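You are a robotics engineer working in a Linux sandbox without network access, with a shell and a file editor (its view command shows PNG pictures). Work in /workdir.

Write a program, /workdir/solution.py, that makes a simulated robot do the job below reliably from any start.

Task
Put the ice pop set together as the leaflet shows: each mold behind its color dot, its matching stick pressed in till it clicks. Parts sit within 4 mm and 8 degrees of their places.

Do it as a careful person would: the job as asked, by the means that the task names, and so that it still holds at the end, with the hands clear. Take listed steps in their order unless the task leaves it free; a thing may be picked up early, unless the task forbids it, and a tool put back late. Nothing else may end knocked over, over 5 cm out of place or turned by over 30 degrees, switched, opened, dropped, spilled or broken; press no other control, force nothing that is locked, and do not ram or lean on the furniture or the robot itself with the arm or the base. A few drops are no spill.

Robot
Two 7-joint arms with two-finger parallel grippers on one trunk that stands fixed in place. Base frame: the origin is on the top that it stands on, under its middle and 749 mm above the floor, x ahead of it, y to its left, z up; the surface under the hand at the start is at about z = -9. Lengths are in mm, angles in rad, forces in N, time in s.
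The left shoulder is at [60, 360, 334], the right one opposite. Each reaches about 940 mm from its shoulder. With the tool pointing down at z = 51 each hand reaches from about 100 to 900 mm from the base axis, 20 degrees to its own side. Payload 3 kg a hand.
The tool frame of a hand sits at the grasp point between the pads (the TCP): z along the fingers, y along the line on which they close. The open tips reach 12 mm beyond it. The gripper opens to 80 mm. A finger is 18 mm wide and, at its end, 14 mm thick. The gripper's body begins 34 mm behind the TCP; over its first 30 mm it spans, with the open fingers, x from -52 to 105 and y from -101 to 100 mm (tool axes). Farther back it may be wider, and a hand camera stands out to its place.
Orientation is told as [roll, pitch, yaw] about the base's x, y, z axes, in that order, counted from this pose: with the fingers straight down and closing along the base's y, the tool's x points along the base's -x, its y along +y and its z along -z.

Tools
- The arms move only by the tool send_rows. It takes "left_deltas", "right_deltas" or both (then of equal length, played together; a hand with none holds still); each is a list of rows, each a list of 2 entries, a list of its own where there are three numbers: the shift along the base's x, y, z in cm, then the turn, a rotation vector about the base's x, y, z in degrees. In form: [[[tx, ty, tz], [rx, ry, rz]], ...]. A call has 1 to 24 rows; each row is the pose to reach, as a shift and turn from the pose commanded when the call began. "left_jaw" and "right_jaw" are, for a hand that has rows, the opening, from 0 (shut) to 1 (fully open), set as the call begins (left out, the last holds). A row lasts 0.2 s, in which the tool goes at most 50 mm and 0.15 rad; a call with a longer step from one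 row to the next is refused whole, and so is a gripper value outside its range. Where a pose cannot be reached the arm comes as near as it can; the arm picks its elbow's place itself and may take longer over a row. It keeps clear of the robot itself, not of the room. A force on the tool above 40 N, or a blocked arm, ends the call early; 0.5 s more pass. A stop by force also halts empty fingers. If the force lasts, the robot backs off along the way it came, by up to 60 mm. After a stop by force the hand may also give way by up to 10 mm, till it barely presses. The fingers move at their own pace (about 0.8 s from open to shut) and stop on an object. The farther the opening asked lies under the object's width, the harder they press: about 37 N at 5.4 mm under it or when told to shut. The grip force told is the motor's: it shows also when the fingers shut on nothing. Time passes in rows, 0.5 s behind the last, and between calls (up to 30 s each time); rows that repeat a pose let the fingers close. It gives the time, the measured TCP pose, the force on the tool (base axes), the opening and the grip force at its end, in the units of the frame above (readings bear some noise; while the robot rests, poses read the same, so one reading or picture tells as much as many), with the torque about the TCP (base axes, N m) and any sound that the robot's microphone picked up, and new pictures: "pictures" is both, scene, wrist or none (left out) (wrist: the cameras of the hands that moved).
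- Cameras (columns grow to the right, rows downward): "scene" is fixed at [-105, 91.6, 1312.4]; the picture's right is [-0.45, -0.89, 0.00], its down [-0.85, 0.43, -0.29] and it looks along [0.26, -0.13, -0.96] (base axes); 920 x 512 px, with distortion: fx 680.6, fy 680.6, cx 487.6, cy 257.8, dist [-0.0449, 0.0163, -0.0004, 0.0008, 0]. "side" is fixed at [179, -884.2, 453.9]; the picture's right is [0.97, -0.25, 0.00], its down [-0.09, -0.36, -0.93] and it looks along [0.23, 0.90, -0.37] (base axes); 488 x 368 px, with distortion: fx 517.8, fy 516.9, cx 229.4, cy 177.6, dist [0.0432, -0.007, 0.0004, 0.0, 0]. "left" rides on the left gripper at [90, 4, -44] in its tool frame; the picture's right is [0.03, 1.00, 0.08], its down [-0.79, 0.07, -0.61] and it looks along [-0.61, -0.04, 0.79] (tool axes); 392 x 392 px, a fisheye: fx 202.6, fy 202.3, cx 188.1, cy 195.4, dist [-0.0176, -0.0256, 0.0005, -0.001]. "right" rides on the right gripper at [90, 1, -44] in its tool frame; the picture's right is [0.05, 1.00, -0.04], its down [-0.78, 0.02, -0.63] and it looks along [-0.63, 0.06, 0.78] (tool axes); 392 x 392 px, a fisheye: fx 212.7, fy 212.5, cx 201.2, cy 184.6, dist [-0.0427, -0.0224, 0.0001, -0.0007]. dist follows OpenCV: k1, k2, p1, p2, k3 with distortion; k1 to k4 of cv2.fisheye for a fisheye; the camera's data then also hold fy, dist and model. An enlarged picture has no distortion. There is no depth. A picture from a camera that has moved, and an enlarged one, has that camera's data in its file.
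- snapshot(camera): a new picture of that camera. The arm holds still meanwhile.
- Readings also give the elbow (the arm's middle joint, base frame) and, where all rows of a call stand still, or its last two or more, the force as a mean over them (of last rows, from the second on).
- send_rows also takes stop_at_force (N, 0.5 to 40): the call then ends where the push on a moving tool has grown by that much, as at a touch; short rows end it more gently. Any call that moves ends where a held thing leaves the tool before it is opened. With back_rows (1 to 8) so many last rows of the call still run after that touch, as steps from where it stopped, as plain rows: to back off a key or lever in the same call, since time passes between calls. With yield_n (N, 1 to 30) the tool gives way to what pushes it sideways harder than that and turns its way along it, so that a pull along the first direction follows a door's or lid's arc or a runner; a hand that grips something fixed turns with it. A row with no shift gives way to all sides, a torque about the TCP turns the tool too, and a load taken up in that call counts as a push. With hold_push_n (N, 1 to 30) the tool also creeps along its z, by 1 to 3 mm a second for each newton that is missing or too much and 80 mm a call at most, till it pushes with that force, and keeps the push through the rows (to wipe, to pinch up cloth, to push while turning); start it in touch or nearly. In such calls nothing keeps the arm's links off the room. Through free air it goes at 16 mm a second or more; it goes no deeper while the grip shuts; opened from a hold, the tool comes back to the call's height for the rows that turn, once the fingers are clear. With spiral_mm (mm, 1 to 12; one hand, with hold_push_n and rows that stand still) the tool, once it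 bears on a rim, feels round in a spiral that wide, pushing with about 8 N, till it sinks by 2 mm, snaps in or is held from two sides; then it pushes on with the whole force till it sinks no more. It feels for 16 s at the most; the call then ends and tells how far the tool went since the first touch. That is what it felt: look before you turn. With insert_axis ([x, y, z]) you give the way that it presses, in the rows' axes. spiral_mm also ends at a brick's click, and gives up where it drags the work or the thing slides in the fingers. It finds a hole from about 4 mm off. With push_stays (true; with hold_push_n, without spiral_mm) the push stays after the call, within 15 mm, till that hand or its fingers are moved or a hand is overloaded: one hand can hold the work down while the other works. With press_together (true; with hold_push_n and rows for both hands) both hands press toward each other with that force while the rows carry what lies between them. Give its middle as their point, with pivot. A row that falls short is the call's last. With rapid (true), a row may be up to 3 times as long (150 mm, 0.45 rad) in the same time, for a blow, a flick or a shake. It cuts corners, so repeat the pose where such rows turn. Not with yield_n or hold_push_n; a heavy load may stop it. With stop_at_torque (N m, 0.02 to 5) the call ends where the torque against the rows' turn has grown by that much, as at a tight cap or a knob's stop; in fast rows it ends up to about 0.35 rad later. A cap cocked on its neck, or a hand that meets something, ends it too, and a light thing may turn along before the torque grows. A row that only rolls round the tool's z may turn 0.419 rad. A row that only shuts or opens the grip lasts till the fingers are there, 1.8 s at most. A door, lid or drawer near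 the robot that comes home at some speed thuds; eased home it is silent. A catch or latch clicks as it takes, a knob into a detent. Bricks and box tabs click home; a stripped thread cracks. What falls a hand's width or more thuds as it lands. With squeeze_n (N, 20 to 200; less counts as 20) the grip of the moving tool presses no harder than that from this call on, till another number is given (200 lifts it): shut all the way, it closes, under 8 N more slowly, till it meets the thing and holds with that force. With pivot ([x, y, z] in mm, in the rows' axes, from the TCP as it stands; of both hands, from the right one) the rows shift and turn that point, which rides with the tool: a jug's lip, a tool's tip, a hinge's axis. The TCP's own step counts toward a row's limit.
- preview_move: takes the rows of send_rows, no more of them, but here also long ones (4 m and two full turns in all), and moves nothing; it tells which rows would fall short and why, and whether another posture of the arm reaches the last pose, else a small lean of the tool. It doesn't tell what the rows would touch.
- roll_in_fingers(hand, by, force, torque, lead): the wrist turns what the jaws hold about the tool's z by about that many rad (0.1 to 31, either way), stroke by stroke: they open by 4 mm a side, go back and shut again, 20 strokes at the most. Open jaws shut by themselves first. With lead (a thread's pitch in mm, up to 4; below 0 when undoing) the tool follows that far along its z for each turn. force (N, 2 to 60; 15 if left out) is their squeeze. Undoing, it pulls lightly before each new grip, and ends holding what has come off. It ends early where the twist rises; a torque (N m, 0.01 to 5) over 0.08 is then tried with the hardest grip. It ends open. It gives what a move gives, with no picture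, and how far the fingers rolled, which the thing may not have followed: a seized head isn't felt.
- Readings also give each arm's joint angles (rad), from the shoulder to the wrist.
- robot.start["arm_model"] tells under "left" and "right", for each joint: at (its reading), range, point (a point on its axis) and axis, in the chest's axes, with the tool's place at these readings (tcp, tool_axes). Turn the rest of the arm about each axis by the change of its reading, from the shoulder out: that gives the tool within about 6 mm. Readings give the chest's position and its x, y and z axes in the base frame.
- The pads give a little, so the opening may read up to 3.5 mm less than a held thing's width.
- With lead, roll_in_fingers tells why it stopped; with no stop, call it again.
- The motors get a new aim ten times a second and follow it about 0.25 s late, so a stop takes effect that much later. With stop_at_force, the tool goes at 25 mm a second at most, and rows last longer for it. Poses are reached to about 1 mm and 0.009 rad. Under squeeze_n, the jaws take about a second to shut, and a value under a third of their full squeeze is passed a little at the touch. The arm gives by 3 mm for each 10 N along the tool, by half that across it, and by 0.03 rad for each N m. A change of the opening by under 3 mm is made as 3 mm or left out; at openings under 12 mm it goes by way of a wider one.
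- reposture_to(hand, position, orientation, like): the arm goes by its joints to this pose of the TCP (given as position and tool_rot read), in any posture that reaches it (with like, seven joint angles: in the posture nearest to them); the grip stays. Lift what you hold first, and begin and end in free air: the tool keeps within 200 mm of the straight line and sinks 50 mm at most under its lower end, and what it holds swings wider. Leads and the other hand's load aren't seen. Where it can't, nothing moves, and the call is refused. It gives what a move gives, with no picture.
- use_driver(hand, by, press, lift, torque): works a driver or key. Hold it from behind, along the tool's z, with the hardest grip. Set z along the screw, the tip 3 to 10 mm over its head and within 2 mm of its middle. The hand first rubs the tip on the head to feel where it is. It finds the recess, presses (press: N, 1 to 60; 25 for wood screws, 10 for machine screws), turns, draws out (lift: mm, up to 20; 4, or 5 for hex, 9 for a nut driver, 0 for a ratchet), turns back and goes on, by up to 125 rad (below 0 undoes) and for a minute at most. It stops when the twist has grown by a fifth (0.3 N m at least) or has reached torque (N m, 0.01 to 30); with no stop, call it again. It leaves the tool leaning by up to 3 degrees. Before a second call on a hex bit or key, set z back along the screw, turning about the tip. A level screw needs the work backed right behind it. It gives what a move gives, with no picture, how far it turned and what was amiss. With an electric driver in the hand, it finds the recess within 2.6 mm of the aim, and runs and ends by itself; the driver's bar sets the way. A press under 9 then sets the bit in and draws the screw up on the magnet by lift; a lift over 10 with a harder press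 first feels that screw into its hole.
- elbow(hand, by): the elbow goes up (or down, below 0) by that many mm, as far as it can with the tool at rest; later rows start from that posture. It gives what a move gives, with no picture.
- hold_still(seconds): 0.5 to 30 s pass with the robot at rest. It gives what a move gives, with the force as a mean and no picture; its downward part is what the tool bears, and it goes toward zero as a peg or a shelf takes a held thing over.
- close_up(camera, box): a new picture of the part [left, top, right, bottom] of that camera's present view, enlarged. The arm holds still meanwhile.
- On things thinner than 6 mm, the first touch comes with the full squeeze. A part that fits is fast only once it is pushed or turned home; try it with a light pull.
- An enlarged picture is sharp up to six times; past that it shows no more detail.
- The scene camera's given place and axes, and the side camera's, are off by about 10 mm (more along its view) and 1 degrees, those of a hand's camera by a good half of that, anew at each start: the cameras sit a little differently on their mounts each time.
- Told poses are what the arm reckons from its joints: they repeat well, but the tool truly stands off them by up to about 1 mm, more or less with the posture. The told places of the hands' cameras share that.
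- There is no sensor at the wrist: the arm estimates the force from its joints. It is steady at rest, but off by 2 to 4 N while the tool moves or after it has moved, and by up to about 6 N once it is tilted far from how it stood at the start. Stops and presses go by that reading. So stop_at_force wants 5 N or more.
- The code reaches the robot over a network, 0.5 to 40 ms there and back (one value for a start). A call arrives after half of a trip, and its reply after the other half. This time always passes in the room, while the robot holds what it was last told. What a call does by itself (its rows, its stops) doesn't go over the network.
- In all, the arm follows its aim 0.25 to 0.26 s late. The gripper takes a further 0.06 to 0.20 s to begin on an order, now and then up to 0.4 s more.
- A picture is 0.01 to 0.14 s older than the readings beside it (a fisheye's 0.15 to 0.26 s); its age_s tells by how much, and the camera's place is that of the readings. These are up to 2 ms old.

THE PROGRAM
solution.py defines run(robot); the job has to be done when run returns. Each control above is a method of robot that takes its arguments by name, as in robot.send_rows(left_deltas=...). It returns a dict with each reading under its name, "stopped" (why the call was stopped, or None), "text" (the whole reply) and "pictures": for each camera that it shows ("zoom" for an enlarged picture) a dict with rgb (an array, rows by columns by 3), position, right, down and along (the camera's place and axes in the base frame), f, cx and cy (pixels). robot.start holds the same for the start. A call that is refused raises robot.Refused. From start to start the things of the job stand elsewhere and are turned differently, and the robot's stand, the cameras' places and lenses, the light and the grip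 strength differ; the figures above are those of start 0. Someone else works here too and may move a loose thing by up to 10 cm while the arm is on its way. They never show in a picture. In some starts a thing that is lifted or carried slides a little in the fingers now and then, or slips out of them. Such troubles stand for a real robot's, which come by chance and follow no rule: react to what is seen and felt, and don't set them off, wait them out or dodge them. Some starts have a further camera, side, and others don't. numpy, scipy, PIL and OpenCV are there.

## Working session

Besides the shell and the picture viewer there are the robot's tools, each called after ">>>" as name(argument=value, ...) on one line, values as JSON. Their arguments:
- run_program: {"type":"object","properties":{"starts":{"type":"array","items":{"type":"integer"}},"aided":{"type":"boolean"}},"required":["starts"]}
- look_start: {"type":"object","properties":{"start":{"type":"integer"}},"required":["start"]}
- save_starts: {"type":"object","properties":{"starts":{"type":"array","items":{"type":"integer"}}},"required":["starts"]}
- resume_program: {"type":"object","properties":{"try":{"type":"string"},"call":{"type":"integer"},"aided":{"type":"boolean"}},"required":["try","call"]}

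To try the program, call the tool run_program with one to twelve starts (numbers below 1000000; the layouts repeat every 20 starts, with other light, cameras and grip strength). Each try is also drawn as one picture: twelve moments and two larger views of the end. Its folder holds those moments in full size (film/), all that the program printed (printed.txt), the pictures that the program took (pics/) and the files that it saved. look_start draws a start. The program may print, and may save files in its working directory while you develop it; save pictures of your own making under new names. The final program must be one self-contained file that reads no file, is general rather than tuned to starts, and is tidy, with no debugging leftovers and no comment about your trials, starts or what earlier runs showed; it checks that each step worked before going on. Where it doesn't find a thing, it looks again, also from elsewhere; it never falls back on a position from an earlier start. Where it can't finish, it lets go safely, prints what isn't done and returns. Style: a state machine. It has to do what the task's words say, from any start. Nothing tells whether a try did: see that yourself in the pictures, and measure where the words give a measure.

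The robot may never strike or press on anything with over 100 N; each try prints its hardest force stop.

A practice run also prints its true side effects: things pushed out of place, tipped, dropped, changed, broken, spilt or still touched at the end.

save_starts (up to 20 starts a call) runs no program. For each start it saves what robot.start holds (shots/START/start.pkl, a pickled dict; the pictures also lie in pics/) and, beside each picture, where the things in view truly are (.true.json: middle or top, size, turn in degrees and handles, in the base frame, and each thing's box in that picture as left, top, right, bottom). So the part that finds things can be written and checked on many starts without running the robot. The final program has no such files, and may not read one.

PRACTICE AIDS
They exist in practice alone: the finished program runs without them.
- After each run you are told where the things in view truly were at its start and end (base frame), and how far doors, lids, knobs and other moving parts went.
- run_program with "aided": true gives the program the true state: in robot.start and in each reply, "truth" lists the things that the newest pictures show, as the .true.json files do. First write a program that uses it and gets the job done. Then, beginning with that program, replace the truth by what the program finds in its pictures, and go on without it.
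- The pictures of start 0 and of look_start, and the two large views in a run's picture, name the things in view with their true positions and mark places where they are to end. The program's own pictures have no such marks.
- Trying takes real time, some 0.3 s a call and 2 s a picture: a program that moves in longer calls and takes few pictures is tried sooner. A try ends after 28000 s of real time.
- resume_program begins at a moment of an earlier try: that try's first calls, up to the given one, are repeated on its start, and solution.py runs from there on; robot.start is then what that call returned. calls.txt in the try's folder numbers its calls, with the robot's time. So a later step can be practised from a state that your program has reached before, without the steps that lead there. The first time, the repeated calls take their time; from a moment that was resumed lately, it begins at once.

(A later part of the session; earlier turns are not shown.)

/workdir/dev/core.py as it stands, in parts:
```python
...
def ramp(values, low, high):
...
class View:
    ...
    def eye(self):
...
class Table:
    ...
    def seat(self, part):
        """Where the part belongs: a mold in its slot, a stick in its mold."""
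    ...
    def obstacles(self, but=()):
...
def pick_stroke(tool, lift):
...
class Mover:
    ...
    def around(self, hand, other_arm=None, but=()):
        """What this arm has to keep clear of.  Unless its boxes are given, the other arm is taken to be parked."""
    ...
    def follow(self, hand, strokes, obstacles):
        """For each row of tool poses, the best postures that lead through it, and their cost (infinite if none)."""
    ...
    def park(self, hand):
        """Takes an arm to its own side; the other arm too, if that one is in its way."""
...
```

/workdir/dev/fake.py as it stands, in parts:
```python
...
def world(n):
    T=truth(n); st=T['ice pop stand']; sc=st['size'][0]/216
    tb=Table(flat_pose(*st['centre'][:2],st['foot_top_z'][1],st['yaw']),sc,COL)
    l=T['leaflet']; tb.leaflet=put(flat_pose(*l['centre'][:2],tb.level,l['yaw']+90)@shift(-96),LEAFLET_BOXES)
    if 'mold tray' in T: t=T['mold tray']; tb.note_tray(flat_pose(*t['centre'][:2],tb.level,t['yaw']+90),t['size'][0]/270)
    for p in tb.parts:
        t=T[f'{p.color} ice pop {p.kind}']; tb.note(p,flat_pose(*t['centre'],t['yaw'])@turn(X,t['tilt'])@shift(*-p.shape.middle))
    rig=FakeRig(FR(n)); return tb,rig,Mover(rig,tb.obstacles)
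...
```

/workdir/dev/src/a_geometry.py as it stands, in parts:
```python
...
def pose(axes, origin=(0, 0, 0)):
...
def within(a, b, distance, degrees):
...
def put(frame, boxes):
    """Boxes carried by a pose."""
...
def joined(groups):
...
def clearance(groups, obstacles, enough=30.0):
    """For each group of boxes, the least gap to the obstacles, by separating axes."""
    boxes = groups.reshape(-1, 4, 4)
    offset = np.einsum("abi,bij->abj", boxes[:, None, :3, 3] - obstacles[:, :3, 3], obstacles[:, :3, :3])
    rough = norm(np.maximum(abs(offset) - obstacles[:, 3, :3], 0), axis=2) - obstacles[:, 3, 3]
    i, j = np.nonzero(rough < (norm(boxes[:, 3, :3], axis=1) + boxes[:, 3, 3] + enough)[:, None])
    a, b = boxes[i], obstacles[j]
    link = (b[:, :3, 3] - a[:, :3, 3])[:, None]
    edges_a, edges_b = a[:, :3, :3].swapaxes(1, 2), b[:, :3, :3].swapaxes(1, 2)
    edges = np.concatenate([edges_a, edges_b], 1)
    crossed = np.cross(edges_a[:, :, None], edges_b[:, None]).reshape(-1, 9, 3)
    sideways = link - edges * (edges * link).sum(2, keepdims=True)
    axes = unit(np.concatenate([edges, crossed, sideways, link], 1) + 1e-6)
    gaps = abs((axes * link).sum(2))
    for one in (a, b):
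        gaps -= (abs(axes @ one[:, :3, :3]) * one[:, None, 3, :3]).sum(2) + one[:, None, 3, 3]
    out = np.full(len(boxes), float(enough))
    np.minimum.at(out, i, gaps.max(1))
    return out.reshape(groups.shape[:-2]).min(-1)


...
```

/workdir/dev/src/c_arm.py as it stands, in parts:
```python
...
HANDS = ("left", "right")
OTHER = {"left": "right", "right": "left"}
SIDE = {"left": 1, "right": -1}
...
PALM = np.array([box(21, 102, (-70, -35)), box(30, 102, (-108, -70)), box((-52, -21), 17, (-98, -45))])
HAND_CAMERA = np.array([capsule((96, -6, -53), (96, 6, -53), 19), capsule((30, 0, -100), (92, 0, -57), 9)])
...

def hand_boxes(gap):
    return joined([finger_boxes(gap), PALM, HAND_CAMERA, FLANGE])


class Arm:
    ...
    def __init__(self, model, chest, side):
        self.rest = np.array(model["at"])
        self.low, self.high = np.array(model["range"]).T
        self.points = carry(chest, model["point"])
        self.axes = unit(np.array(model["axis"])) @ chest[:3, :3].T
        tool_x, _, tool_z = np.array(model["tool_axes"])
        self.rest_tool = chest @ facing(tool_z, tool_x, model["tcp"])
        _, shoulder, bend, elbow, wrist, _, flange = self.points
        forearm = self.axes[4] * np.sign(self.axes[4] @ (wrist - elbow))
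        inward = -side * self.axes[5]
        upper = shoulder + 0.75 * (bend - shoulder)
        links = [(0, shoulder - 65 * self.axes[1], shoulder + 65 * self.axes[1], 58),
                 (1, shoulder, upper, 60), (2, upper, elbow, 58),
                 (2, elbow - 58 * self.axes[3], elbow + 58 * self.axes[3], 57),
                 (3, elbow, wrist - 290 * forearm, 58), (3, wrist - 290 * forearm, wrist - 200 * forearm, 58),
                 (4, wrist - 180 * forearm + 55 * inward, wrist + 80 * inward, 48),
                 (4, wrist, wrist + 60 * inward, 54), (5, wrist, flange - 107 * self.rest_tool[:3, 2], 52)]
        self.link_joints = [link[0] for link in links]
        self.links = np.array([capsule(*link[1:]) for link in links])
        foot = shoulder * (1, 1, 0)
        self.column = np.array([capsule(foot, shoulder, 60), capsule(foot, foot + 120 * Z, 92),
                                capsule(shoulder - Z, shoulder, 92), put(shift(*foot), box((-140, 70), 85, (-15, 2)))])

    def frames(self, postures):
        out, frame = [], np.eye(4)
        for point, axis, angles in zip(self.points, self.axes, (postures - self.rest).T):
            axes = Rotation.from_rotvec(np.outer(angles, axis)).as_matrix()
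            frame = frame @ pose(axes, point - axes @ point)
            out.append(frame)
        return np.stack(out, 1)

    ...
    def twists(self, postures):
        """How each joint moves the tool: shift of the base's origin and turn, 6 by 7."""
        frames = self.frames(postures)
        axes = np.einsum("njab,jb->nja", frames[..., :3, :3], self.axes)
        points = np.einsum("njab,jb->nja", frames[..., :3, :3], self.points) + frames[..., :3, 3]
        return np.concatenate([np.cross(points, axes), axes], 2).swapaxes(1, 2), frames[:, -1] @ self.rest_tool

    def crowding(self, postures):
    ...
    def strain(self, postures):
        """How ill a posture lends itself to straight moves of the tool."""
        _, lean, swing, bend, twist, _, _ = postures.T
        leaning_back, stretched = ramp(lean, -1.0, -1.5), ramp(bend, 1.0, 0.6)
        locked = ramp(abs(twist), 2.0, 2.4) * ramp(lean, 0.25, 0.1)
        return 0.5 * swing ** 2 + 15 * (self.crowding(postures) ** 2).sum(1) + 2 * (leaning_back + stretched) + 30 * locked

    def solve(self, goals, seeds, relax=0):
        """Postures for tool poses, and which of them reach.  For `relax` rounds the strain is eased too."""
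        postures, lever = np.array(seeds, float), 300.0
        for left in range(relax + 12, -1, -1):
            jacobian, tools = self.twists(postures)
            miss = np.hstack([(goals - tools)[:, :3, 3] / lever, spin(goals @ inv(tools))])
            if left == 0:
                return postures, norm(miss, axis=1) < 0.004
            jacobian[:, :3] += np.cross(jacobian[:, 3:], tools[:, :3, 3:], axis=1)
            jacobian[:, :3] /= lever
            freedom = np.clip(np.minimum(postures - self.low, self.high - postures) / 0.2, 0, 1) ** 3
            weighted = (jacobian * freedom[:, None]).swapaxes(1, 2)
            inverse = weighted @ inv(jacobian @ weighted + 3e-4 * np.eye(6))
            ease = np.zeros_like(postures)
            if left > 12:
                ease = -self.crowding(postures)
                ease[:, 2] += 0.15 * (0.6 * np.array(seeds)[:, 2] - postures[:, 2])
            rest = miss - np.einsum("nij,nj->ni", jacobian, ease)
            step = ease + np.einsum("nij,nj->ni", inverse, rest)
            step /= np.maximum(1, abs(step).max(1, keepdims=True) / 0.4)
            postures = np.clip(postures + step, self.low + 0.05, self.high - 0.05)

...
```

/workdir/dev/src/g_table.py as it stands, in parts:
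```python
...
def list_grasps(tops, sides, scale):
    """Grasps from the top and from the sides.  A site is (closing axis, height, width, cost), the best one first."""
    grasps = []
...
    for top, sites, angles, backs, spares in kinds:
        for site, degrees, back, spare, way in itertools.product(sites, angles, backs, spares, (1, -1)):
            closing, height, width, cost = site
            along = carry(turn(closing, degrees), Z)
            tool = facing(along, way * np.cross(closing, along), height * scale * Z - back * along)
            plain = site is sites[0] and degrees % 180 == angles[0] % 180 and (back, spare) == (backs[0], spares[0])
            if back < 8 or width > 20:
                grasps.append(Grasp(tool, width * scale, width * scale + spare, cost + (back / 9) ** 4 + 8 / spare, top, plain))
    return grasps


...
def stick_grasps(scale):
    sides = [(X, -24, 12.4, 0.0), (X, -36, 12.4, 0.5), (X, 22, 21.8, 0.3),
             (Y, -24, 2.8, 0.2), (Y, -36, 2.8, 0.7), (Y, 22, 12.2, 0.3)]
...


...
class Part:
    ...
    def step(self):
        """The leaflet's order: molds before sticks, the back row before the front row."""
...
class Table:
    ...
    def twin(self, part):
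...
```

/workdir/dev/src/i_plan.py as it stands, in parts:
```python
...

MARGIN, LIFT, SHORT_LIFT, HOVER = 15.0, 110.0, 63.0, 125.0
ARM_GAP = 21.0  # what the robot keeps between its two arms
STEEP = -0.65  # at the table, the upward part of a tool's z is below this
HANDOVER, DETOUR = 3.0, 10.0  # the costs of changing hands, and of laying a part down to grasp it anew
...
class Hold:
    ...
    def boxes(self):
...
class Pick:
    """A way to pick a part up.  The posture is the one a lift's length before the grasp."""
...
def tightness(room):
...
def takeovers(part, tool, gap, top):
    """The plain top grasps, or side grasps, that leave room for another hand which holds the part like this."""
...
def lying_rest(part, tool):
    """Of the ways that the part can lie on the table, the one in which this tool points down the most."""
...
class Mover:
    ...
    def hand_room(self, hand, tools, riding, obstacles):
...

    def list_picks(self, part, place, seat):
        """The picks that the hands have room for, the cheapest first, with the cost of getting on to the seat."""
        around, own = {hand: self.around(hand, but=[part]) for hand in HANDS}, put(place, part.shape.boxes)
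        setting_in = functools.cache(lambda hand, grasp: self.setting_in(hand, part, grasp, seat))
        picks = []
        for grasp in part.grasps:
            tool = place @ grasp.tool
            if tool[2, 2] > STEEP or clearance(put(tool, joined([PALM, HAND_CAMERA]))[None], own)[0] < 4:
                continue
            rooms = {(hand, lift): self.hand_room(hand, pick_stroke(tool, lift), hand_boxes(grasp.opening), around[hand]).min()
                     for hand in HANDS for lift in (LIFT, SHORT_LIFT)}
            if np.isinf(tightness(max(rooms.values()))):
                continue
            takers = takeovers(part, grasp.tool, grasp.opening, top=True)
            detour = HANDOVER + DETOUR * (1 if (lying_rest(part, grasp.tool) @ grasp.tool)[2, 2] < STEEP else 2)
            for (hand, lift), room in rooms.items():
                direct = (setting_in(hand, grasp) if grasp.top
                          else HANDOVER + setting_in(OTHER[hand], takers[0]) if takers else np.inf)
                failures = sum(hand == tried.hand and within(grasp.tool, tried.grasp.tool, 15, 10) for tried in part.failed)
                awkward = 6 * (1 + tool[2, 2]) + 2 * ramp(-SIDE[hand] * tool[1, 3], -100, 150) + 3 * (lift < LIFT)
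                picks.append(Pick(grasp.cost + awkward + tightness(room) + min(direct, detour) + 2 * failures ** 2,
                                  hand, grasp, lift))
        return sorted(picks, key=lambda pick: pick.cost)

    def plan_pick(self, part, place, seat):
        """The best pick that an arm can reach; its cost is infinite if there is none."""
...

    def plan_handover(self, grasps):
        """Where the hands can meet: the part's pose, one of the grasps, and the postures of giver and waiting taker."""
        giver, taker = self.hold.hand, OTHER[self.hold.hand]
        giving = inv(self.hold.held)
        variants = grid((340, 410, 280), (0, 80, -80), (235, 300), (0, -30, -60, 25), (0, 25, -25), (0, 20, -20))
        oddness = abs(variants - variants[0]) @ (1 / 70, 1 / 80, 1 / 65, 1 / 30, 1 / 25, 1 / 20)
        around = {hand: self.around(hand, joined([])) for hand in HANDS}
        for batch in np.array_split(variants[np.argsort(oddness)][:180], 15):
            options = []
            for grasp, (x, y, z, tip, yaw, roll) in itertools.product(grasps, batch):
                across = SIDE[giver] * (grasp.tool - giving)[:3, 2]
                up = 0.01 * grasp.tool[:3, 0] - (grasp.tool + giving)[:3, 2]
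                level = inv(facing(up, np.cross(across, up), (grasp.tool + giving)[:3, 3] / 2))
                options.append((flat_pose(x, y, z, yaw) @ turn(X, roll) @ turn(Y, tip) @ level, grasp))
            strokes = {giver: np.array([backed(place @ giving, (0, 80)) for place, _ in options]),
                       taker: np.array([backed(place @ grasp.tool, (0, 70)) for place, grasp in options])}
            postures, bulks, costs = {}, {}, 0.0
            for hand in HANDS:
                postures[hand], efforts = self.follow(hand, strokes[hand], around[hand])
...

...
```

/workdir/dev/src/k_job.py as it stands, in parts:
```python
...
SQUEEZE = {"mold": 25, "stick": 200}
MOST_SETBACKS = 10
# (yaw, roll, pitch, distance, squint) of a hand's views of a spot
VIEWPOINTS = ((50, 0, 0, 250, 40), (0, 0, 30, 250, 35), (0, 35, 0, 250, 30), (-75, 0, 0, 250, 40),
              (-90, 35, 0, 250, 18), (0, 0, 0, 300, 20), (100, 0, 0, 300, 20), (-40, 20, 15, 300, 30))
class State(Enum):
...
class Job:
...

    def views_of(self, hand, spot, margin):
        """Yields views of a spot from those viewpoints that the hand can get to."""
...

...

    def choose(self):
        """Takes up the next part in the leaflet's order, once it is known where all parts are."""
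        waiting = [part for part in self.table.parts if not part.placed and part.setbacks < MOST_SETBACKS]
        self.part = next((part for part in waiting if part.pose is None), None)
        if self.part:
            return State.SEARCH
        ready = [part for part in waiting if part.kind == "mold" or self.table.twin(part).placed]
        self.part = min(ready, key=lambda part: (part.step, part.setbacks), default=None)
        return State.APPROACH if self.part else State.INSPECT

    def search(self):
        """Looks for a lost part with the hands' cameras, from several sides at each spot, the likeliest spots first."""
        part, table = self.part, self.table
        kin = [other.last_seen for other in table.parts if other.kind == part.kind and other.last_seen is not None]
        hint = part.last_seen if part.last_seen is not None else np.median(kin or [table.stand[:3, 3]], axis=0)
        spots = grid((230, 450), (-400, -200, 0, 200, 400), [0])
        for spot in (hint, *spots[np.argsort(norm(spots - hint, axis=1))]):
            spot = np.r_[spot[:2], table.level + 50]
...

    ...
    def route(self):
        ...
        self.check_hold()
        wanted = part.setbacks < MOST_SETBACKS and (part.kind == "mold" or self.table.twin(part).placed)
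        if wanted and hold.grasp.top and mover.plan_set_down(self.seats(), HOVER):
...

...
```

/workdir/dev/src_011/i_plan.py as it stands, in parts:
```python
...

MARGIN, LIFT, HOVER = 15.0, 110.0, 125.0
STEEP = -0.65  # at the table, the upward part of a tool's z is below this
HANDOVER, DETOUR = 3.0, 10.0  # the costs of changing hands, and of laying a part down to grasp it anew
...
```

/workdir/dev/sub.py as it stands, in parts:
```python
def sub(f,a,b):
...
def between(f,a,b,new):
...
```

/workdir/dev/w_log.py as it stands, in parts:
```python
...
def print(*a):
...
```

```bash
cd /workdir/dev; grep "plan yellow stick" ../runs/013_start3/log.txt | cut -c1-140 | tail -8; grep "plan orange stick\|plan green stick" ../runs/013_start9/log.txt | cut -c1-140; cat > t12.py <<'E'
from fake import *
def why(n,name,gone=()):
    tb,rig,mv=world(n)
    for h in HANDS: mv.park(h)
    p=[q for q in tb.parts if str(q)==name][0]
    for q in tb.parts:
        if q is not p and q.step<=p.step: q.pose=tb.seat(q)
    print(n,name,p.middle)
    for g in p.grasps:
        tool=p.pose@g.tool
        if tool[2,2]>-0.2 or g.opening-g.width>10: continue
        if clearance(put(tool, joined([PALM, HAND_CAMERA]))[None], put(p.pose,p.shape.boxes))[0]<4: continue
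        st=pick_stroke(tool,63); hb=put(st[:,None],hand_boxes(g.opening))
        things=clearance(hb,tb.obstacles([p])).min()
        col=min(clearance(hb,rig.arms[h].column).min() for h in HANDS)
        if things<-4 or col<-3: continue
        cs=[mv.follow(h,[st],mv.around(h,but=[p]))[1][0] for h in HANDS]
        print('  z%4.0f w%3.0f top%d dir'%(g.tool[2,3],g.width,g.top),tool[:3,2],'cam',tool[:3,0],'things %.0f col %.0f'%(things,col),np.array(cs))
why(9,'orange stick'); why(3,'yellow stick')
E
python3 t12.py
```

```text
1006.3   plan yellow stick cost 13.2 right z 19 w 22 open 38 tilt 0 lift 63 [ 0.5 -0.3 -0.6  2.9  2.8 -0.5 -0.3]
1024.6   plan yellow stick cost 18.2 right z 19 w 22 open 38 tilt 0 lift 63 [ 0.8 -0.3 -0.7  2.9  2.7 -0.5 -0.1]
1053.2   plan yellow stick cost 18.4 right z 19 w 22 open 38 tilt 0 lift 63 [ 0.8 -0.3 -0.7  2.9  2.7 -0.5 -0.1]
1071.4   plan yellow stick cost 20.2 right z 27 w 12 open 25 tilt 45 lift 110 [-0.7 -0.2  0.   2.8  0.3  1.3  0.2]
1082.4   plan yellow stick cost 19.5 right z 27 w 12 open 25 tilt 45 lift 110 [-0.7 -0.2  0.   2.8  0.3  1.3  0.2]
1097.0   plan yellow stick cost 3.7 right z 19 w 12 open 28 tilt 39 lift 110 [-0.2  0.4 -0.   2.1  0.8  1.   0.7]
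1112.9   plan yellow stick cost 3.6 right z 19 w 12 open 28 tilt 39 lift 110 [-0.2  0.4 -0.   2.1  0.8  1.   0.7]
1121.3   plan yellow stick cost 3.6 right z 19 w 12 open 28 tilt 39 lift 110 [-0.2  0.4 -0.   2.1  0.8  1.   0.7]
 874.0   plan orange stick cost 11.0 right z 19 w 22 open 38 tilt 0 lift 63 [-0.6 -0.4  0.6  3.  -2.7 -0.5 -0.4]
 906.5   plan orange stick cost 11.0 right z 19 w 22 open 38 tilt 0 lift 63 [-0.6 -0.4  0.6  3.  -2.7 -0.5 -0.5]
 996.2   plan orange stick cost 10.0 left z 19 w 22 open 38 tilt 30 lift 110 [ 0.6  0.9  0.8  1.4 -0.1  1.2 -1.8]
1008.1   plan orange stick cost 10.2 left z 19 w 22 open 38 tilt 30 lift 110 [ 0.6  0.9  0.8  1.4 -0.1  1.2 -1.8]
1282.3   plan green stick cost 10.8 right z 19 w 22 open 38 tilt 1 lift 63 [ 0.6 -0.3 -0.5  3.   2.8 -0.5  0.3]
1297.1   plan green stick cost 11.0 right z 19 w 22 open 38 tilt 1 lift 63 [ 0.5 -0.3 -0.5  3.   2.8 -0.5  0.3]
1313.8   plan green stick cost 13.1 right z 19 w 22 open 38 tilt 1 lift 63 [-0.9 -0.3  0.5  3.  -2.8 -0.5 -0.7]
1325.4   plan green stick cost 12.9 right z 19 w 22 open 38 tilt 1 lift 63 [-0.9 -0.3  0.5  3.  -2.8 -0.5 -0.6]
1341.5   plan green stick cost 17.1 right z 25 w 22 open 35 tilt 46 lift 110 [-0.1 -0.1  0.   2.7 -0.   1.4 -0. ]
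1349.0   plan green stick cost 17.1 right z 25 w 22 open 35 tilt 46 lift 110 [-0.1 -0.1  0.   2.7 -0.   1.4 -0. ]
1361.8   plan green stick cost 6.7 right z 19 w 22 open 38 tilt 45 lift 110 [-0.4  0.5 -0.   2.   0.3  1.4  0.2]
1388.1   plan green stick cost 6.8 right z 19 w 22 open 38 tilt 45 lift 110 [-0.4  0.5 -0.   2.   0.3  1.3  0.2]
1403.3   plan green stick cost 5.5 right z -24 w 12 open 25 tilt 16 lift 110 [-0.2  0.  -0.   2.7  0.2  0.7  0.4]
1410.2   plan green stick cost 5.5 right z -24 w 12 open 25 tilt 16 lift 110 [-0.2 -0.   0.   2.7  0.2  0.7  0.4]
1520.4   plan green stick cost 3.4 left z 19 w 12 open 28 tilt 1 lift 110 [ 1.  -0.3  0.   2.7 -0.   0.7  1.4]
9 orange stick [ 206. -313.   58.]
  z  19 w 22 top1 dir [ 0.  0. -1.] cam [1.   0.09 0.  ] things 12 col 7 [  inf 33.31]
  z  19 w 22 top1 dir [-0.26 -0.02 -0.97] cam [ 0.96  0.08 -0.26] things 10 col 20 [inf inf]
  z  19 w 22 top1 dir [-0.5  -0.04 -0.87] cam [ 0.86  0.08 -0.5 ] things 3 col 30 [inf inf]
  z  19 w 22 top1 dir [-0.7  -0.06 -0.71] cam [-0.7  -0.06  0.71] things 6 col 26 [0.36 1.02]
  z  30 w 22 top1 dir [ 0.  0. -1.] cam [1.   0.09 0.  ] things 16 col 7 [inf inf]
  z  30 w 22 top1 dir [-0.26 -0.02 -0.97] cam [ 0.96  0.08 -0.26] things 17 col 20 [inf inf]
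  z  30 w 22 top1 dir [-0.5  -0.04 -0.87] cam [-0.86 -0.08  0.5 ] things 17 col 3 [inf inf]
  z  30 w 22 top1 dir [-0.5  -0.04 -0.87] cam [ 0.86  0.08 -0.5 ] things 14 col 30 [inf inf]
  z  30 w 22 top1 dir [-0.7  -0.06 -0.71] cam [-0.7  -0.06  0.71] things 17 col 30 [0.36 1.02]
  z  23 w 22 top0 dir [ 0.  0. -1.] cam [1.   0.09 0.  ] things 14 col 7 [  inf 34.17]
  z  26 w 22 top0 dir [ 0.  0. -1.] cam [1.   0.09 0.  ] things 16 col 7 [  inf 34.72]
  z  29 w 22 top0 dir [ 0.  0. -1.] cam [1.   0.09 0.  ] things 16 col 7 [inf inf]
  z  32 w 22 top0 dir [ 0.  0. -1.] cam [1.   0.09 0.  ] things 18 col 7 [inf inf]
  z  34 w 22 top0 dir [ 0.  0. -1.] cam [1.   0.09 0.  ] things 19 col 7 [inf inf]
  z  23 w 22 top0 dir [-0.26 -0.02 -0.97] cam [ 0.96  0.08 -0.26] things 14 col 20 [inf inf]
  z  26 w 22 top0 dir [-0.26 -0.02 -0.97] cam [ 0.96  0.08 -0.26] things 16 col 21 [inf inf]
  z  29 w 22 top0 dir [-0.26 -0.02 -0.97] cam [ 0.96  0.08 -0.26] things 17 col 22 [inf inf]
  z  32 w 22 top0 dir [-0.26 -0.02 -0.97] cam [ 0.96  0.08 -0.26] things 17 col 23 [inf inf]
  z  34 w 22 top0 dir [-0.26 -0.02 -0.97] cam [ 0.96  0.08 -0.26] things 19 col 23 [inf inf]
  z  23 w 22 top0 dir [-0.5  -0.04 -0.87] cam [-0.86 -0.08  0.5 ] things 13 col -1 [inf inf]
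  z  23 w 22 top0 dir [-0.5  -0.04 -0.87] cam [ 0.86  0.08 -0.5 ] things 7 col 30 [inf inf]
  z  25 w 22 top0 dir [-0.5  -0.04 -0.87] cam [-0.86 -0.08  0.5 ] things 15 col 2 [inf inf]
  z  25 w 22 top0 dir [-0.5  -0.04 -0.87] cam [ 0.86  0.08 -0.5 ] things 10 col 30 [inf inf]
  z  28 w 22 top0 dir [-0.5  -0.04 -0.87] cam [-0.86 -0.08  0.5 ] things 17 col 5 [inf inf]
  z  28 w 22 top0 dir [-0.5  -0.04 -0.87] cam [ 0.86  0.08 -0.5 ] things 12 col 30 [inf inf]
  z  31 w 22 top0 dir [-0.5  -0.04 -0.87] cam [-0.86 -0.08  0.5 ] things 17 col 7 [inf inf]
  z  31 w 22 top0 dir [-0.5  -0.04 -0.87] cam [ 0.86  0.08 -0.5 ] things 15 col 30 [inf inf]
  z  32 w 22 top0 dir [-0.5  -0.04 -0.87] cam [-0.86 -0.08  0.5 ] things 18 col 9 [inf inf]
  z  32 w 22 top0 dir [-0.5  -0.04 -0.87] cam [ 0.86  0.08 -0.5 ] things 16 col 30 [inf inf]
  z  23 w 22 top0 dir [-0.7  -0.06 -0.71] cam [-0.7  -0.06  0.71] things 9 col 29 [0.36 1.  ]
  z  25 w 22 top0 dir [-0.7  -0.06 -0.71] cam [-0.7  -0.06  0.71] things 11 col 30 [0.37 0.96]
  z  27 w 22 top0 dir [-0.7  -0.06 -0.71] cam [-0.7  -0.06  0.71] things 14 col 30 [0.37 0.92]
  z  29 w 22 top0 dir [-0.7  -0.06 -0.71] cam [-0.7  -0.06  0.71] things 15 col 30 [0.37 0.88]
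  z  30 w 22 top0 dir [-0.7  -0.06 -0.71] cam [-0.7  -0.06  0.71] things 15 col 30 [0.37 0.86]
  z  27 w 22 top0 dir [-0.86 -0.08 -0.5 ] cam [-0.5  -0.04  0.87] things -3 col 30 [0.68 0.57]
  z  28 w 22 top0 dir [-0.86 -0.08 -0.5 ] cam [-0.5  -0.04  0.87] things -3 col 30 [0.69 0.58]
3 yellow stick [ 225. -389.   59.]
  z  19 w 12 top1 dir [-0.13  0.22 -0.97] cam [-0.5   0.83  0.26] things 5 col 6 [inf inf]
  z  19 w 12 top1 dir [-0.13  0.22 -0.97] cam [ 0.5  -0.83 -0.26] things 5 col 6 [inf inf]
  z  19 w 12 top1 dir [-0.26  0.43 -0.87] cam [-0.45  0.74  0.5 ] things -3 col 17 [inf inf]
  z  19 w 12 top1 dir [-0.26  0.43 -0.87] cam [ 0.45 -0.74 -0.5 ] things -3 col 17 [inf inf]
  z  19 w 22 top1 dir [-0. -0. -1.] cam [ 0.86  0.52 -0.  ] things 12 col 4 [ inf 26.7]
  z  19 w 22 top1 dir [-0. -0. -1.] cam [-0.86 -0.52  0.  ] things 12 col -3 [  inf 26.79]
  z  19 w 22 top1 dir [-0.22 -0.13 -0.97] cam [ 0.83  0.5  -0.26] things -1 col 23 [inf inf]
  z  19 w 22 top1 dir [-0.22 -0.13 -0.97] cam [-0.83 -0.5   0.26] things 6 col 3 [inf inf]
  z  19 w 22 top1 dir [-0.43 -0.26 -0.87] cam [-0.74 -0.45  0.5 ] things 1 col 21 [inf inf]
  z  31 w 12 top1 dir [-0.13  0.22 -0.97] cam [-0.5   0.83  0.26] things 16 col 6 [inf inf]
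  z  31 w 12 top1 dir [-0.13  0.22 -0.97] cam [ 0.5  -0.83 -0.26] things 16 col 6 [inf inf]
  z  31 w 12 top1 dir [-0.26  0.43 -0.87] cam [-0.45  0.74  0.5 ] things 8 col 17 [inf inf]
  z  31 w 12 top1 dir [-0.26  0.43 -0.87] cam [ 0.45 -0.74 -0.5 ] things 8 col 17 [inf inf]
  z  31 w 12 top1 dir [-0.36  0.61 -0.71] cam [-0.36  0.61  0.71] things 2 col 28 [ inf 1.61]
  z  31 w 22 top1 dir [-0. -0. -1.] cam [ 0.86  0.52 -0.  ] things 17 col 10 [inf inf]
  z  31 w 22 top1 dir [-0. -0. -1.] cam [-0.86 -0.52  0.  ] things 17 col -3 [inf inf]
  z  31 w 22 top1 dir [-0.22 -0.13 -0.97] cam [ 0.83  0.5  -0.26] things 4 col 23 [inf inf]
  z  31 w 22 top1 dir [-0.22 -0.13 -0.97] cam [-0.83 -0.5   0.26] things 16 col 8 [inf inf]
  z  31 w 22 top1 dir [-0.43 -0.26 -0.87] cam [ 0.74  0.45 -0.5 ] things 1 col 30 [inf inf]
  z  31 w 22 top1 dir [-0.43 -0.26 -0.87] cam [-0.74 -0.45  0.5 ] things 8 col 30 [inf inf]
  z  23 w 22 top0 dir [-0.43 -0.26 -0.87] cam [ 0.74  0.45 -0.5 ] things -1 col 30 [inf inf]
  z  23 w 22 top0 dir [-0.43 -0.26 -0.87] cam [-0.74 -0.45  0.5 ] things 4 col 24 [inf inf]
  z  26 w 22 top0 dir [-0.43 -0.26 -0.87] cam [ 0.74  0.45 -0.5 ] things 2 col 30 [inf inf]
  z  26 w 22 top0 dir [-0.43 -0.26 -0.87] cam [-0.74 -0.45  0.5 ] things 4 col 26 [inf inf]
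  z  28 w 22 top0 dir [-0.43 -0.26 -0.87] cam [ 0.74  0.45 -0.5 ] things 5 col 30 [inf inf]
  z  28 w 22 top0 dir [-0.43 -0.26 -0.87] cam [-0.74 -0.45  0.5 ] things 4 col 30 [inf inf]
  z  31 w 22 top0 dir [-0.43 -0.26 -0.87] cam [ 0.74  0.45 -0.5 ] things 6 col 30 [inf inf]
  z  31 w 22 top0 dir [-0.43 -0.26 -0.87] cam [-0.74 -0.45  0.5 ] things 4 col 30 [inf inf]
  z  33 w 22 top0 dir [-0.43 -0.26 -0.87] cam [ 0.74  0.45 -0.5 ] things 7 col 30 [inf inf]
  z  33 w 22 top0 dir [-0.43 -0.26 -0.87] cam [-0.74 -0.45  0.5 ] things 4 col 30 [inf inf]
  z  23 w 22 top0 dir [-0.22 -0.13 -0.97] cam [ 0.83  0.5  -0.26] things -0 col 23 [inf inf]
  z  23 w 22 top0 dir [-0.22 -0.13 -0.97] cam [-0.83 -0.5   0.26] things 10 col 5 [inf inf]
  z  26 w 22 top0 dir [-0.22 -0.13 -0.97] cam [ 0.83  0.5  -0.26] things 2 col 24 [inf inf]
  z  26 w 22 top0 dir [-0.22 -0.13 -0.97] cam [-0.83 -0.5   0.26] things 13 col 7 [inf inf]
  z  29 w 22 top0 dir [-0.22 -0.13 -0.97] cam [ 0.83  0.5  -0.26] things 4 col 25 [inf inf]
  z  29 w 22 top0 dir [-0.22 -0.13 -0.97] cam [-0.83 -0.5   0.26] things 16 col 8 [inf inf]
  z  32 w 22 top0 dir [-0.22 -0.13 -0.97] cam [ 0.83  0.5  -0.26] things 6 col 26 [inf inf]
  z  32 w 22 top0 dir [-0.22 -0.13 -0.97] cam [-0.83 -0.5   0.26] things 16 col 10 [inf inf]
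  z  34 w 22 top0 dir [-0.22 -0.13 -0.97] cam [ 0.83  0.5  -0.26] things 8 col 26 [inf inf]
  z  34 w 22 top0 dir [-0.22 -0.13 -0.97] cam [-0.83 -0.5   0.26] things 16 col 11 [inf inf]
  z  23 w 22 top0 dir [-0. -0. -1.] cam [ 0.86  0.52 -0.  ] things 15 col 6 [  inf 32.86]
  z  23 w 22 top0 dir [-0. -0. -1.] cam [-0.86 -0.52  0.  ] things 15 col -3 [  inf 33.58]
  z  26 w 22 top0 dir [-0. -0. -1.] cam [ 0.86  0.52 -0.  ] things 16 col 7 [  inf 33.72]
  z  26 w 22 top0 dir [-0. -0. -1.] cam [-0.86 -0.52  0.  ] things 16 col -3 [  inf 33.85]
  z  29 w 22 top0 dir [-0. -0. -1.] cam [ 0.86  0.52 -0.  ] things 17 col 9 [inf inf]
  z  29 w 22 top0 dir [-0. -0. -1.] cam [-0.86 -0.52  0.  ] things 17 col -3 [inf inf]
  z  32 w 22 top0 dir [-0. -0. -1.] cam [ 0.86  0.52 -0.  ] things 18 col 11 [inf inf]
  z  34 w 22 top0 dir [-0. -0. -1.] cam [ 0.86  0.52 -0.  ] things 19 col 12 [inf inf]
  z  23 w 12 top0 dir [-0.13  0.22 -0.97] cam [-0.5   0.83  0.26] things 9 col 7 [inf inf]
  z  23 w 12 top0 dir [-0.13  0.22 -0.97] cam [ 0.5  -0.83 -0.26] things 9 col 7 [inf inf]
  z  26 w 12 top0 dir [-0.13  0.22 -0.97] cam [-0.5   0.83  0.26] things 12 col 8 [inf inf]
  z  26 w 12 top0 dir [-0.13  0.22 -0.97] cam [ 0.5  -0.83 -0.26] things 12 col 8 [inf inf]
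  z  29 w 12 top0 dir [-0.13  0.22 -0.97] cam [-0.5   0.83  0.26] things 15 col 8 [inf inf]
  z  29 w 12 top0 dir [-0.13  0.22 -0.97] cam [ 0.5  -0.83 -0.26] things 15 col 8 [inf inf]
  z  23 w 12 top0 dir [-0.26  0.43 -0.87] cam [-0.45  0.74  0.5 ] things 1 col 18 [inf inf]
  z  23 w 12 top0 dir [-0.26  0.43 -0.87] cam [ 0.45 -0.74 -0.5 ] things 1 col 18 [inf inf]
  z  26 w 12 top0 dir [-0.26  0.43 -0.87] cam [-0.45  0.74  0.5 ] things 4 col 19 [inf inf]
  z  26 w 12 top0 dir [-0.26  0.43 -0.87] cam [ 0.45 -0.74 -0.5 ] things 4 col 19 [inf inf]
  z  28 w 12 top0 dir [-0.26  0.43 -0.87] cam [-0.45  0.74  0.5 ] things 7 col 21 [inf inf]
  z  28 w 12 top0 dir [-0.26  0.43 -0.87] cam [ 0.45 -0.74 -0.5 ] things 7 col 21 [inf inf]
  z  23 w 12 top0 dir [-0.36  0.61 -0.71] cam [-0.36  0.61  0.71] things -3 col 28 [ inf 1.37]
  z  25 w 12 top0 dir [-0.36  0.61 -0.71] cam [-0.36  0.61  0.71] things -0 col 30 [ inf 1.33]
  z  27 w 12 top0 dir [-0.36  0.61 -0.71] cam [-0.36  0.61  0.71] things 3 col 30 [ inf 1.29]
```

```bash
cd /workdir/dev; python3 - <<'E'
from sub import *
between('c_arm.py','        locked = ramp','    def solve(','''        strain = 0.5 * swing ** 2 + 15 * (self.crowding(postures) ** 2).sum(1) + 2 * (leaning_back + stretched)
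        return np.where((abs(twist) > 2.2) & (lean < 0.2), np.inf, strain)

''')
sub('g_table.py','''    kinds = (True, tops, (180, 165, 195, 150, 210, 135, 225), (0,), (14, 8)), (False, sides, range(90, 450, 15), (1, 4, 7, 10, 12), (13, 7))
''','''    leans = [180] + [180 + way * lean for lean in (15, 30, 38, 45, 52) for way in (1, -1)]
    kinds = (True, tops, leans, (0,), (14, 8)), (False, sides, range(90, 450, 15), (1, 4, 7, 10, 12), (13, 7))
''')
sub('g_table.py','''    return list_grasps([(Y, 19, 12.2, 0.0), (X, 19, 21.8, 1.5), (Y, 30, 12.2, 2.5), (X, 30, 21.8, 4.0)], sides, scale)''',
'''    tops = [(closing, height, width, cost + (height - 19) / 5)
            for closing, width, cost in ((Y, 12.2, 0.0), (X, 21.8, 1.5)) for height in (19, 26, 34)]
    return list_grasps(tops, sides, scale)''')
sub('i_plan.py','STEEP = -0.65','STEEP = -0.6')
between('i_plan.py','        around, own = {hand: self.around(hand, but=[part])','            rooms = {','''        around = {hand: self.around(hand, but=[part]) for hand in HANDS}
        setting_in = functools.cache(lambda hand, grasp: self.setting_in(hand, part, grasp, seat))
        grasps = [grasp for grasp in part.grasps if (place @ grasp.tool)[2, 2] < STEEP]
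        hands = np.array([put(place @ grasp.tool, hand_boxes(grasp.opening)) for grasp in grasps])
        fitting = (clearance(hands, self.obstacles([part])) > 0) & (clearance(hands[:, 6:], put(place, part.shape.boxes)) > 4)
        picks = []
        for grasp in itertools.compress(grasps, fitting):
            tool = place @ grasp.tool
''')
sub('c_arm.py','def hand_boxes(gap):','@functools.lru_cache(256)\ndef hand_boxes(gap):')
between('k_job.py','    def choose(self):','    def search(self):','''    def choose(self):
        """Takes up the easiest of the parts that are due or, if all are hemmed in, a neighbour to lay aside."""
        self.part = next((part for part in self.waiting() if part.pose is None), None)
        if self.part:
            return State.SEARCH
        due = self.due()
        if not due:
            return State.INSPECT
        cost = functools.cache(lambda part: self.mover.plan_pick(part, part.pose, self.table.seat(part)).cost + part.setbacks)
        self.part = next((part for part in due if cost(part) < EASY), None) or min(due, key=cost)
        if np.isinf(cost(self.part)):
            gaps = {other: norm(other.middle - self.part.middle) for other in self.waiting()}
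            neighbours = (other for other in sorted(gaps, key=gaps.get) if gaps[other] < 150)
            self.part = next((other for other in neighbours if np.isfinite(cost(other))), self.part)
        return State.APPROACH

''')
sub('k_job.py','''    def views_of(self, hand''','''    def waiting(self):
        return [part for part in self.table.parts if not part.placed and part.setbacks < MOST_SETBACKS]

    def due(self):
        """The parts that are left of the leaflet's present step."""
        ready = [part for part in self.waiting() if part.kind == "mold" or self.table.twin(part).placed]
        return [part for part in ready if all(part.step <= other.step for other in ready)]

    def views_of(self, hand''')
sub('k_job.py','wanted = part.setbacks < MOST_SETBACKS and (part.kind == "mold" or self.table.twin(part).placed)','wanted = part in self.due()')
sub('k_job.py','MOST_SETBACKS = 10\n','MOST_SETBACKS = 10\nEASY = 8.0  # a pick that costs less is taken without weighing others\n')
F='/workdir/dev/fake.py'
sub(F,"    for p in tb.parts:\n        try:","""    todo=list(tb.parts)
    while todo:
        due=[p for p in todo if p.step==todo[0].step]; cost=functools.cache(lambda p:mv.plan_pick(p,p.pose,tb.seat(p)).cost)
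        p=next((p for p in due if cost(p)<8),None) or min(due,key=cost); todo.remove(p)
        try:""")
E
./build.sh dev/w_log.py
(timeout 570 python3 fake.py "[1,7,9]" x > /tmp/f0.txt 2>&1 &  timeout 570 python3 -m cProfile -o /tmp/prof fake.py "[3]" x > /tmp/f1.txt 2>&1; wait); cat /tmp/f0.txt /tmp/f1.txt; python3 -c "
import pstats; pstats.Stats('/tmp/prof').sort_stats('cumtime').print_stats(18)" | tail -22 | cut -c1-130
```

```text
1 y:Lf(c11.1 t4 z-26 r2 w43) | o:Lfs(c14.5 t11 z-63 r5 w41) | r:R(c19.1 t26 z-24 r4 w43) RELAY[ 593. -363.] R | g:L | b:L | p:L(c18.3 t41 z-21 r5 w43) RELAY[618. 427.] L | o:L | y:R(c7.2 t45 z19 r6 w21) | r:R | p:R | b:R | g:R swings 110 303 s
3 o:L | r:R | y:Lf(c9.6 t4 z-26 r4 w45) | b:L | g:R | p:Lfs(c12.0 t11 z-63 r12 w42) | o:R | r:L | y:R(c8.7 t45 z34 r5 w12) | p:R | g:R | b:R(c8.9 t52 z19 r11 w22) w58 swings 114 353 s

   ncalls  tottime  percall  cumtime  percall filename:lineno(function)
    536/1    0.007    0.000  355.032  355.032 {built-in method builtins.exec}
        1    0.001    0.001  355.032  355.032 fake.py:1(<module>)
       31    0.034    0.001  323.075   10.422 /workdir/dev/core.py:1213(plan_pick)
       31    0.812    0.026  287.397    9.271 /workdir/dev/core.py:1188(list_picks)
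     3533    0.310    0.000  243.370    0.069 /workdir/dev/core.py:1067(follow)
     3382    0.067    0.000  207.824    0.061 /workdir/dev/core.py:1177(lowering)
     3370    0.042    0.000  207.248    0.061 /workdir/dev/core.py:1184(setting_in)
     3364    0.010    0.000  206.848    0.061 /workdir/dev/core.py:1191(<lambda>)
    10939   16.095    0.001  186.874    0.017 /workdir/dev/core.py:291(solve)
  134/114    0.000    0.000  184.298    1.617 {built-in method builtins.next}
       20    0.000    0.000  184.296    9.215 fake.py:69(<genexpr>)
       19    0.003    0.000  184.296    9.700 fake.py:68(<lambda>)
       12    0.006    0.001  168.929   14.077 fake.py:29(do)
    81936   25.147    0.000  151.766    0.002 /workdir/dev/core.py:120(clearance)
  1060218  104.575    0.000  104.575    0.000 {built-in method numpy._core._multiarray_umath.c_einsum}
   248427    4.436    0.000   79.786    0.000 /workdir/dev/core.py:274(twists)
    11619    0.126    0.000   74.774    0.006 /workdir/dev/core.py:1059(room)
```

```bash
cd /workdir/dev; python3 - <<'E'
from sub import *
between('i_plan.py','    def list_picks(','    def plan_handover(','''    def list_picks(self, part, place):
        """The picks that the hands have room for, the cheapest first."""
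        around = {hand: self.around(hand, but=[part]) for hand in HANDS}
        grasps = [grasp for grasp in part.grasps if (place @ grasp.tool)[2, 2] < STEEP]
        hands = np.array([put(place @ grasp.tool, hand_boxes(grasp.opening)) for grasp in grasps])
        fitting = (clearance(hands, self.obstacles([part])) > 0) & (clearance(hands[:, 6:], put(place, part.shape.boxes)) > 4)
        picks = []
        for grasp, hand in itertools.product(itertools.compress(grasps, fitting), HANDS):
            tool = place @ grasp.tool
            strokes = np.array([pick_stroke(tool, lift) for lift in LIFT_COSTS])
            rooms = self.hand_room(hand, strokes, hand_boxes(grasp.opening), around[hand]).min(1)
            failures = sum(hand == tried.hand and within(grasp.tool, tried.grasp.tool, 15, 10) for tried in part.failed)
            cost = (grasp.cost + HANDOVER * (not grasp.top) + 6 * (1 + tool[2, 2]) + 2 * failures ** 2
                    + 2 * ramp(-SIDE[hand] * tool[1, 3], -100, 150))
            picks += [Pick(cost + LIFT_COSTS[lift] + tightness(room), hand, grasp, lift) for lift, room in zip(LIFT_COSTS, rooms)]
        return sorted(picks, key=lambda pick: pick.cost)

    def plan_pick(self, part, place, seat):
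        """The best pick that an arm can reach, counting the way on to the seat.  Its cost is infinite if there is none."""
        @functools.cache
        def onward(hand, grasp, at_once=False):
            takers = [] if grasp.top else takeovers(part, grasp.tool, grasp.opening, top=True)
            direct = (self.setting_in(hand, part, grasp, seat) if grasp.top
                      else onward(OTHER[hand], takers[0], True) if takers else np.inf)
            layings = 1 if (lying_rest(part, grasp.tool) @ grasp.tool)[2, 2] < STEEP else 2
            return direct if at_once else min(direct, DETOUR * layings + HANDOVER * grasp.top)

        picks, best = self.list_picks(part, place), Pick(np.inf)
        while picks and picks[0].cost < best.cost - 0.5:
            hand = picks[0].hand
            batch = [pick for pick in picks if pick.hand == hand][:12]
            picks = [pick for pick in picks if pick not in batch]
            strokes = [pick_stroke(place @ pick.grasp.tool, pick.lift) for pick in batch]
            for pick, postures, cost in zip(batch, *self.follow(hand, strokes, self.around(hand, but=[part]))):
                if pick.cost + cost < best.cost:
                    pick.cost, pick.posture = pick.cost + cost + onward(hand, pick.grasp), postures[0]
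                    best = min(best, pick, key=lambda one: one.cost)
        return best

''')
sub('i_plan.py','MARGIN, LIFT, SHORT_LIFT, HOVER = 15.0, 110.0, 63.0, 125.0','MARGIN, LIFT, HOVER = 15.0, 110.0, 125.0\nLIFT_COSTS = {LIFT: 0.0, 63.0: 3.0}')
sub('a_geometry.py','''    offset = np.einsum("abi,bij->abj", boxes[:, None, :3, 3] - obstacles[:, :3, 3], obstacles[:, :3, :3])
    rough = norm(np.maximum(abs(offset) - obstacles[:, 3, :3], 0), axis=2) - obstacles[:, 3, 3]
    i, j = np.nonzero(rough < (norm(boxes[:, 3, :3], axis=1) + boxes[:, 3, 3] + enough)[:, None])''',
'''    beyond = sum(np.maximum(abs(boxes[:, :3, 3] @ axis.T - (obstacles[:, :3, 3] * axis).sum(1)) - half, 0) ** 2
                 for axis, half in zip(obstacles[:, :3, :3].transpose(2, 0, 1), obstacles[:, 3, :3].T))
    radii = norm(boxes[:, 3, :3], axis=1) + boxes[:, 3, 3]
    i, j = np.nonzero(beyond < (radii[:, None] + obstacles[:, 3, 3] + enough) ** 2)''')
sub('c_arm.py','''        for point, axis, angles in zip(self.points, self.axes, (postures - self.rest).T):
            axes = Rotation.from_rotvec(np.outer(angles, axis)).as_matrix()
            frame = frame @ pose(axes, point - axes @ point)''','''        for screw, angles in zip(self.screws, (postures - self.rest).T[..., None, None]):
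            frame = frame @ (np.eye(4) + np.sin(angles) * screw + (1 - np.cos(angles)) * (screw @ screw))''')
sub('c_arm.py','''        tool_x, _, tool_z =''','''        self.screws = pose(np.cross(np.eye(3), self.axes[:, None]), np.cross(self.points, self.axes)) - np.diag([0, 0, 0, 1])
        tool_x, _, tool_z =''')
sub('c_arm.py','''        axes = np.einsum("njab,jb->nja", frames[..., :3, :3], self.axes)
        points = np.einsum("njab,jb->nja", frames[..., :3, :3], self.points) + frames[..., :3, 3]''','''        axes = (frames[..., :3, :3] @ self.axes[..., None])[..., 0]
        points = (frames[..., :3, :3] @ self.points[..., None])[..., 0] + frames[..., :3, 3]''')
E
./build.sh dev/w_log.py; export OPENBLAS_NUM_THREADS=1 OMP_NUM_THREADS=1
(timeout 570 python3 fake.py "[7,9,2,14]" x > /tmp/f0.txt 2>&1 &  timeout 570 python3 -m cProfile -o /tmp/prof fake.py "[3,16]" x > /tmp/f1.txt 2>&1; wait); cat /tmp/f0.txt /tmp/f1.txt; python3 -c "
import pstats; pstats.Stats('/tmp/prof').sort_stats('cumtime').print_stats(14)" | tail -16 | cut -c1-110
```

```text
7 y:Lf | o:R(c9.2 t4 z-26 r4 w43) | r:R(c18.7 t26 z-24 r5 w43) RELAY[ 587. -365.] R | g:L | b:L(c12.1 t19 z-29 r1 w43) | p:L(c18.0 t41 z-21 r5 w43) RELAY[546. 439.] L | y:R | o:R | r:R | p:R | b:L | g:L swings 123 90 s
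9 o:R | r:R(c9.0 t4 z-26 r6 w44) | y:R(c10.2 t4 z-26 r3 w44) | b:R(c9.1 t4 z-54 r3 w42) | g:R(c10.6 t4 z-26 r3 w44) | p:L(c19.7 t41 z-25 r1 w44) RELAY[453. 413.] L | y:R | r:L | o:R(c7.1 t45 z19 r6 w22) | p:R in3 | b:R | g:R(c6.7 t45 z19 r10 w22) swings 128 108 s
2 y:L | o:L | r:R | b:L | g:L | p:Lf | y:L | o:L | r:R(c6.4 t38 z19 r8 w21) | p:R | g:L | b:R(c6.6 t45 z19 r9 w21) w57 swings 108 64 s
14 y:Lf | o:L | r:R(c17.9 t26 z-50 r5 w40) RELAY[ 528. -460.] R | b:R | g:L(c10.2 t4 z-44 r1 w41) | p:L(c18.3 t41 z-23 r4 w42) RELAY[534. 383.] L | y:R | o:R | r:R | p:R | b:R | g:R swings 111 171 s
3 o:L | r:R | y:Lf(c9.6 t4 z-26 r4 w45) | b:L | g:R | p:Lfs(c12.0 t11 z-63 r12 w42) | o:R | r:L | y:R(c8.7 t45 z34 r5 w12) | p:R | g:R | b:R(c8.9 t52 z19 r11 w22) w58 swings 114 171 s
16 y:L | o:L | r:R | b:L | g:L | p:Lf | y:R | o:L | r:L(c6.2 t0 z19 r9 w21) w58 | p:R(c7.0 t45 z19 r6 w21) | b:R | g:R swings 106 75 s
    536/1    0.006    0.000  248.607  248.607 {built-in method builtins.exec}
        1    0.001    0.001  248.607  248.607 fake.py:1(<module>)
       57    0.466    0.008  225.219    3.951 /workdir/dev/core.py:1207(plan_pick)
     1361    0.205    0.000  185.279    0.136 /workdir/dev/core.py:1069(follow)
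     7427   14.500    0.002  163.359    0.022 /workdir/dev/core.py:292(solve)
  184/150    0.000    0.000  140.760    0.938 {built-in method builtins.next}
       43    0.000    0.000  140.758    3.273 fake.py:69(<genexpr>)
       33    0.007    0.000  140.758    4.265 fake.py:68(<lambda>)
       24    0.013    0.001  105.527    4.397 fake.py:29(do)
    62563   16.613    0.000   67.483    0.001 /workdir/dev/core.py:120(clearance)
   137761   14.963    0.000   57.030    0.000 /workdir/dev/core.py:66(spin)
   137833   15.617    0.000   52.611    0.000 /workdir/dev/core.py:275(twists)
       57    0.863    0.015   43.394    0.761 /workdir/dev/core.py:1190(list_picks)
    37961    0.149    0.000   32.383    0.001 /workdir/dev/core.py:1066(hand_room)
```

```bash
df -h /workdir | tail -1; du -sh /workdir/runs/013_start6
```

```text
/dev/vda        252G  3.2G   78G   4% /
73M	/workdir/runs/013_start6
```

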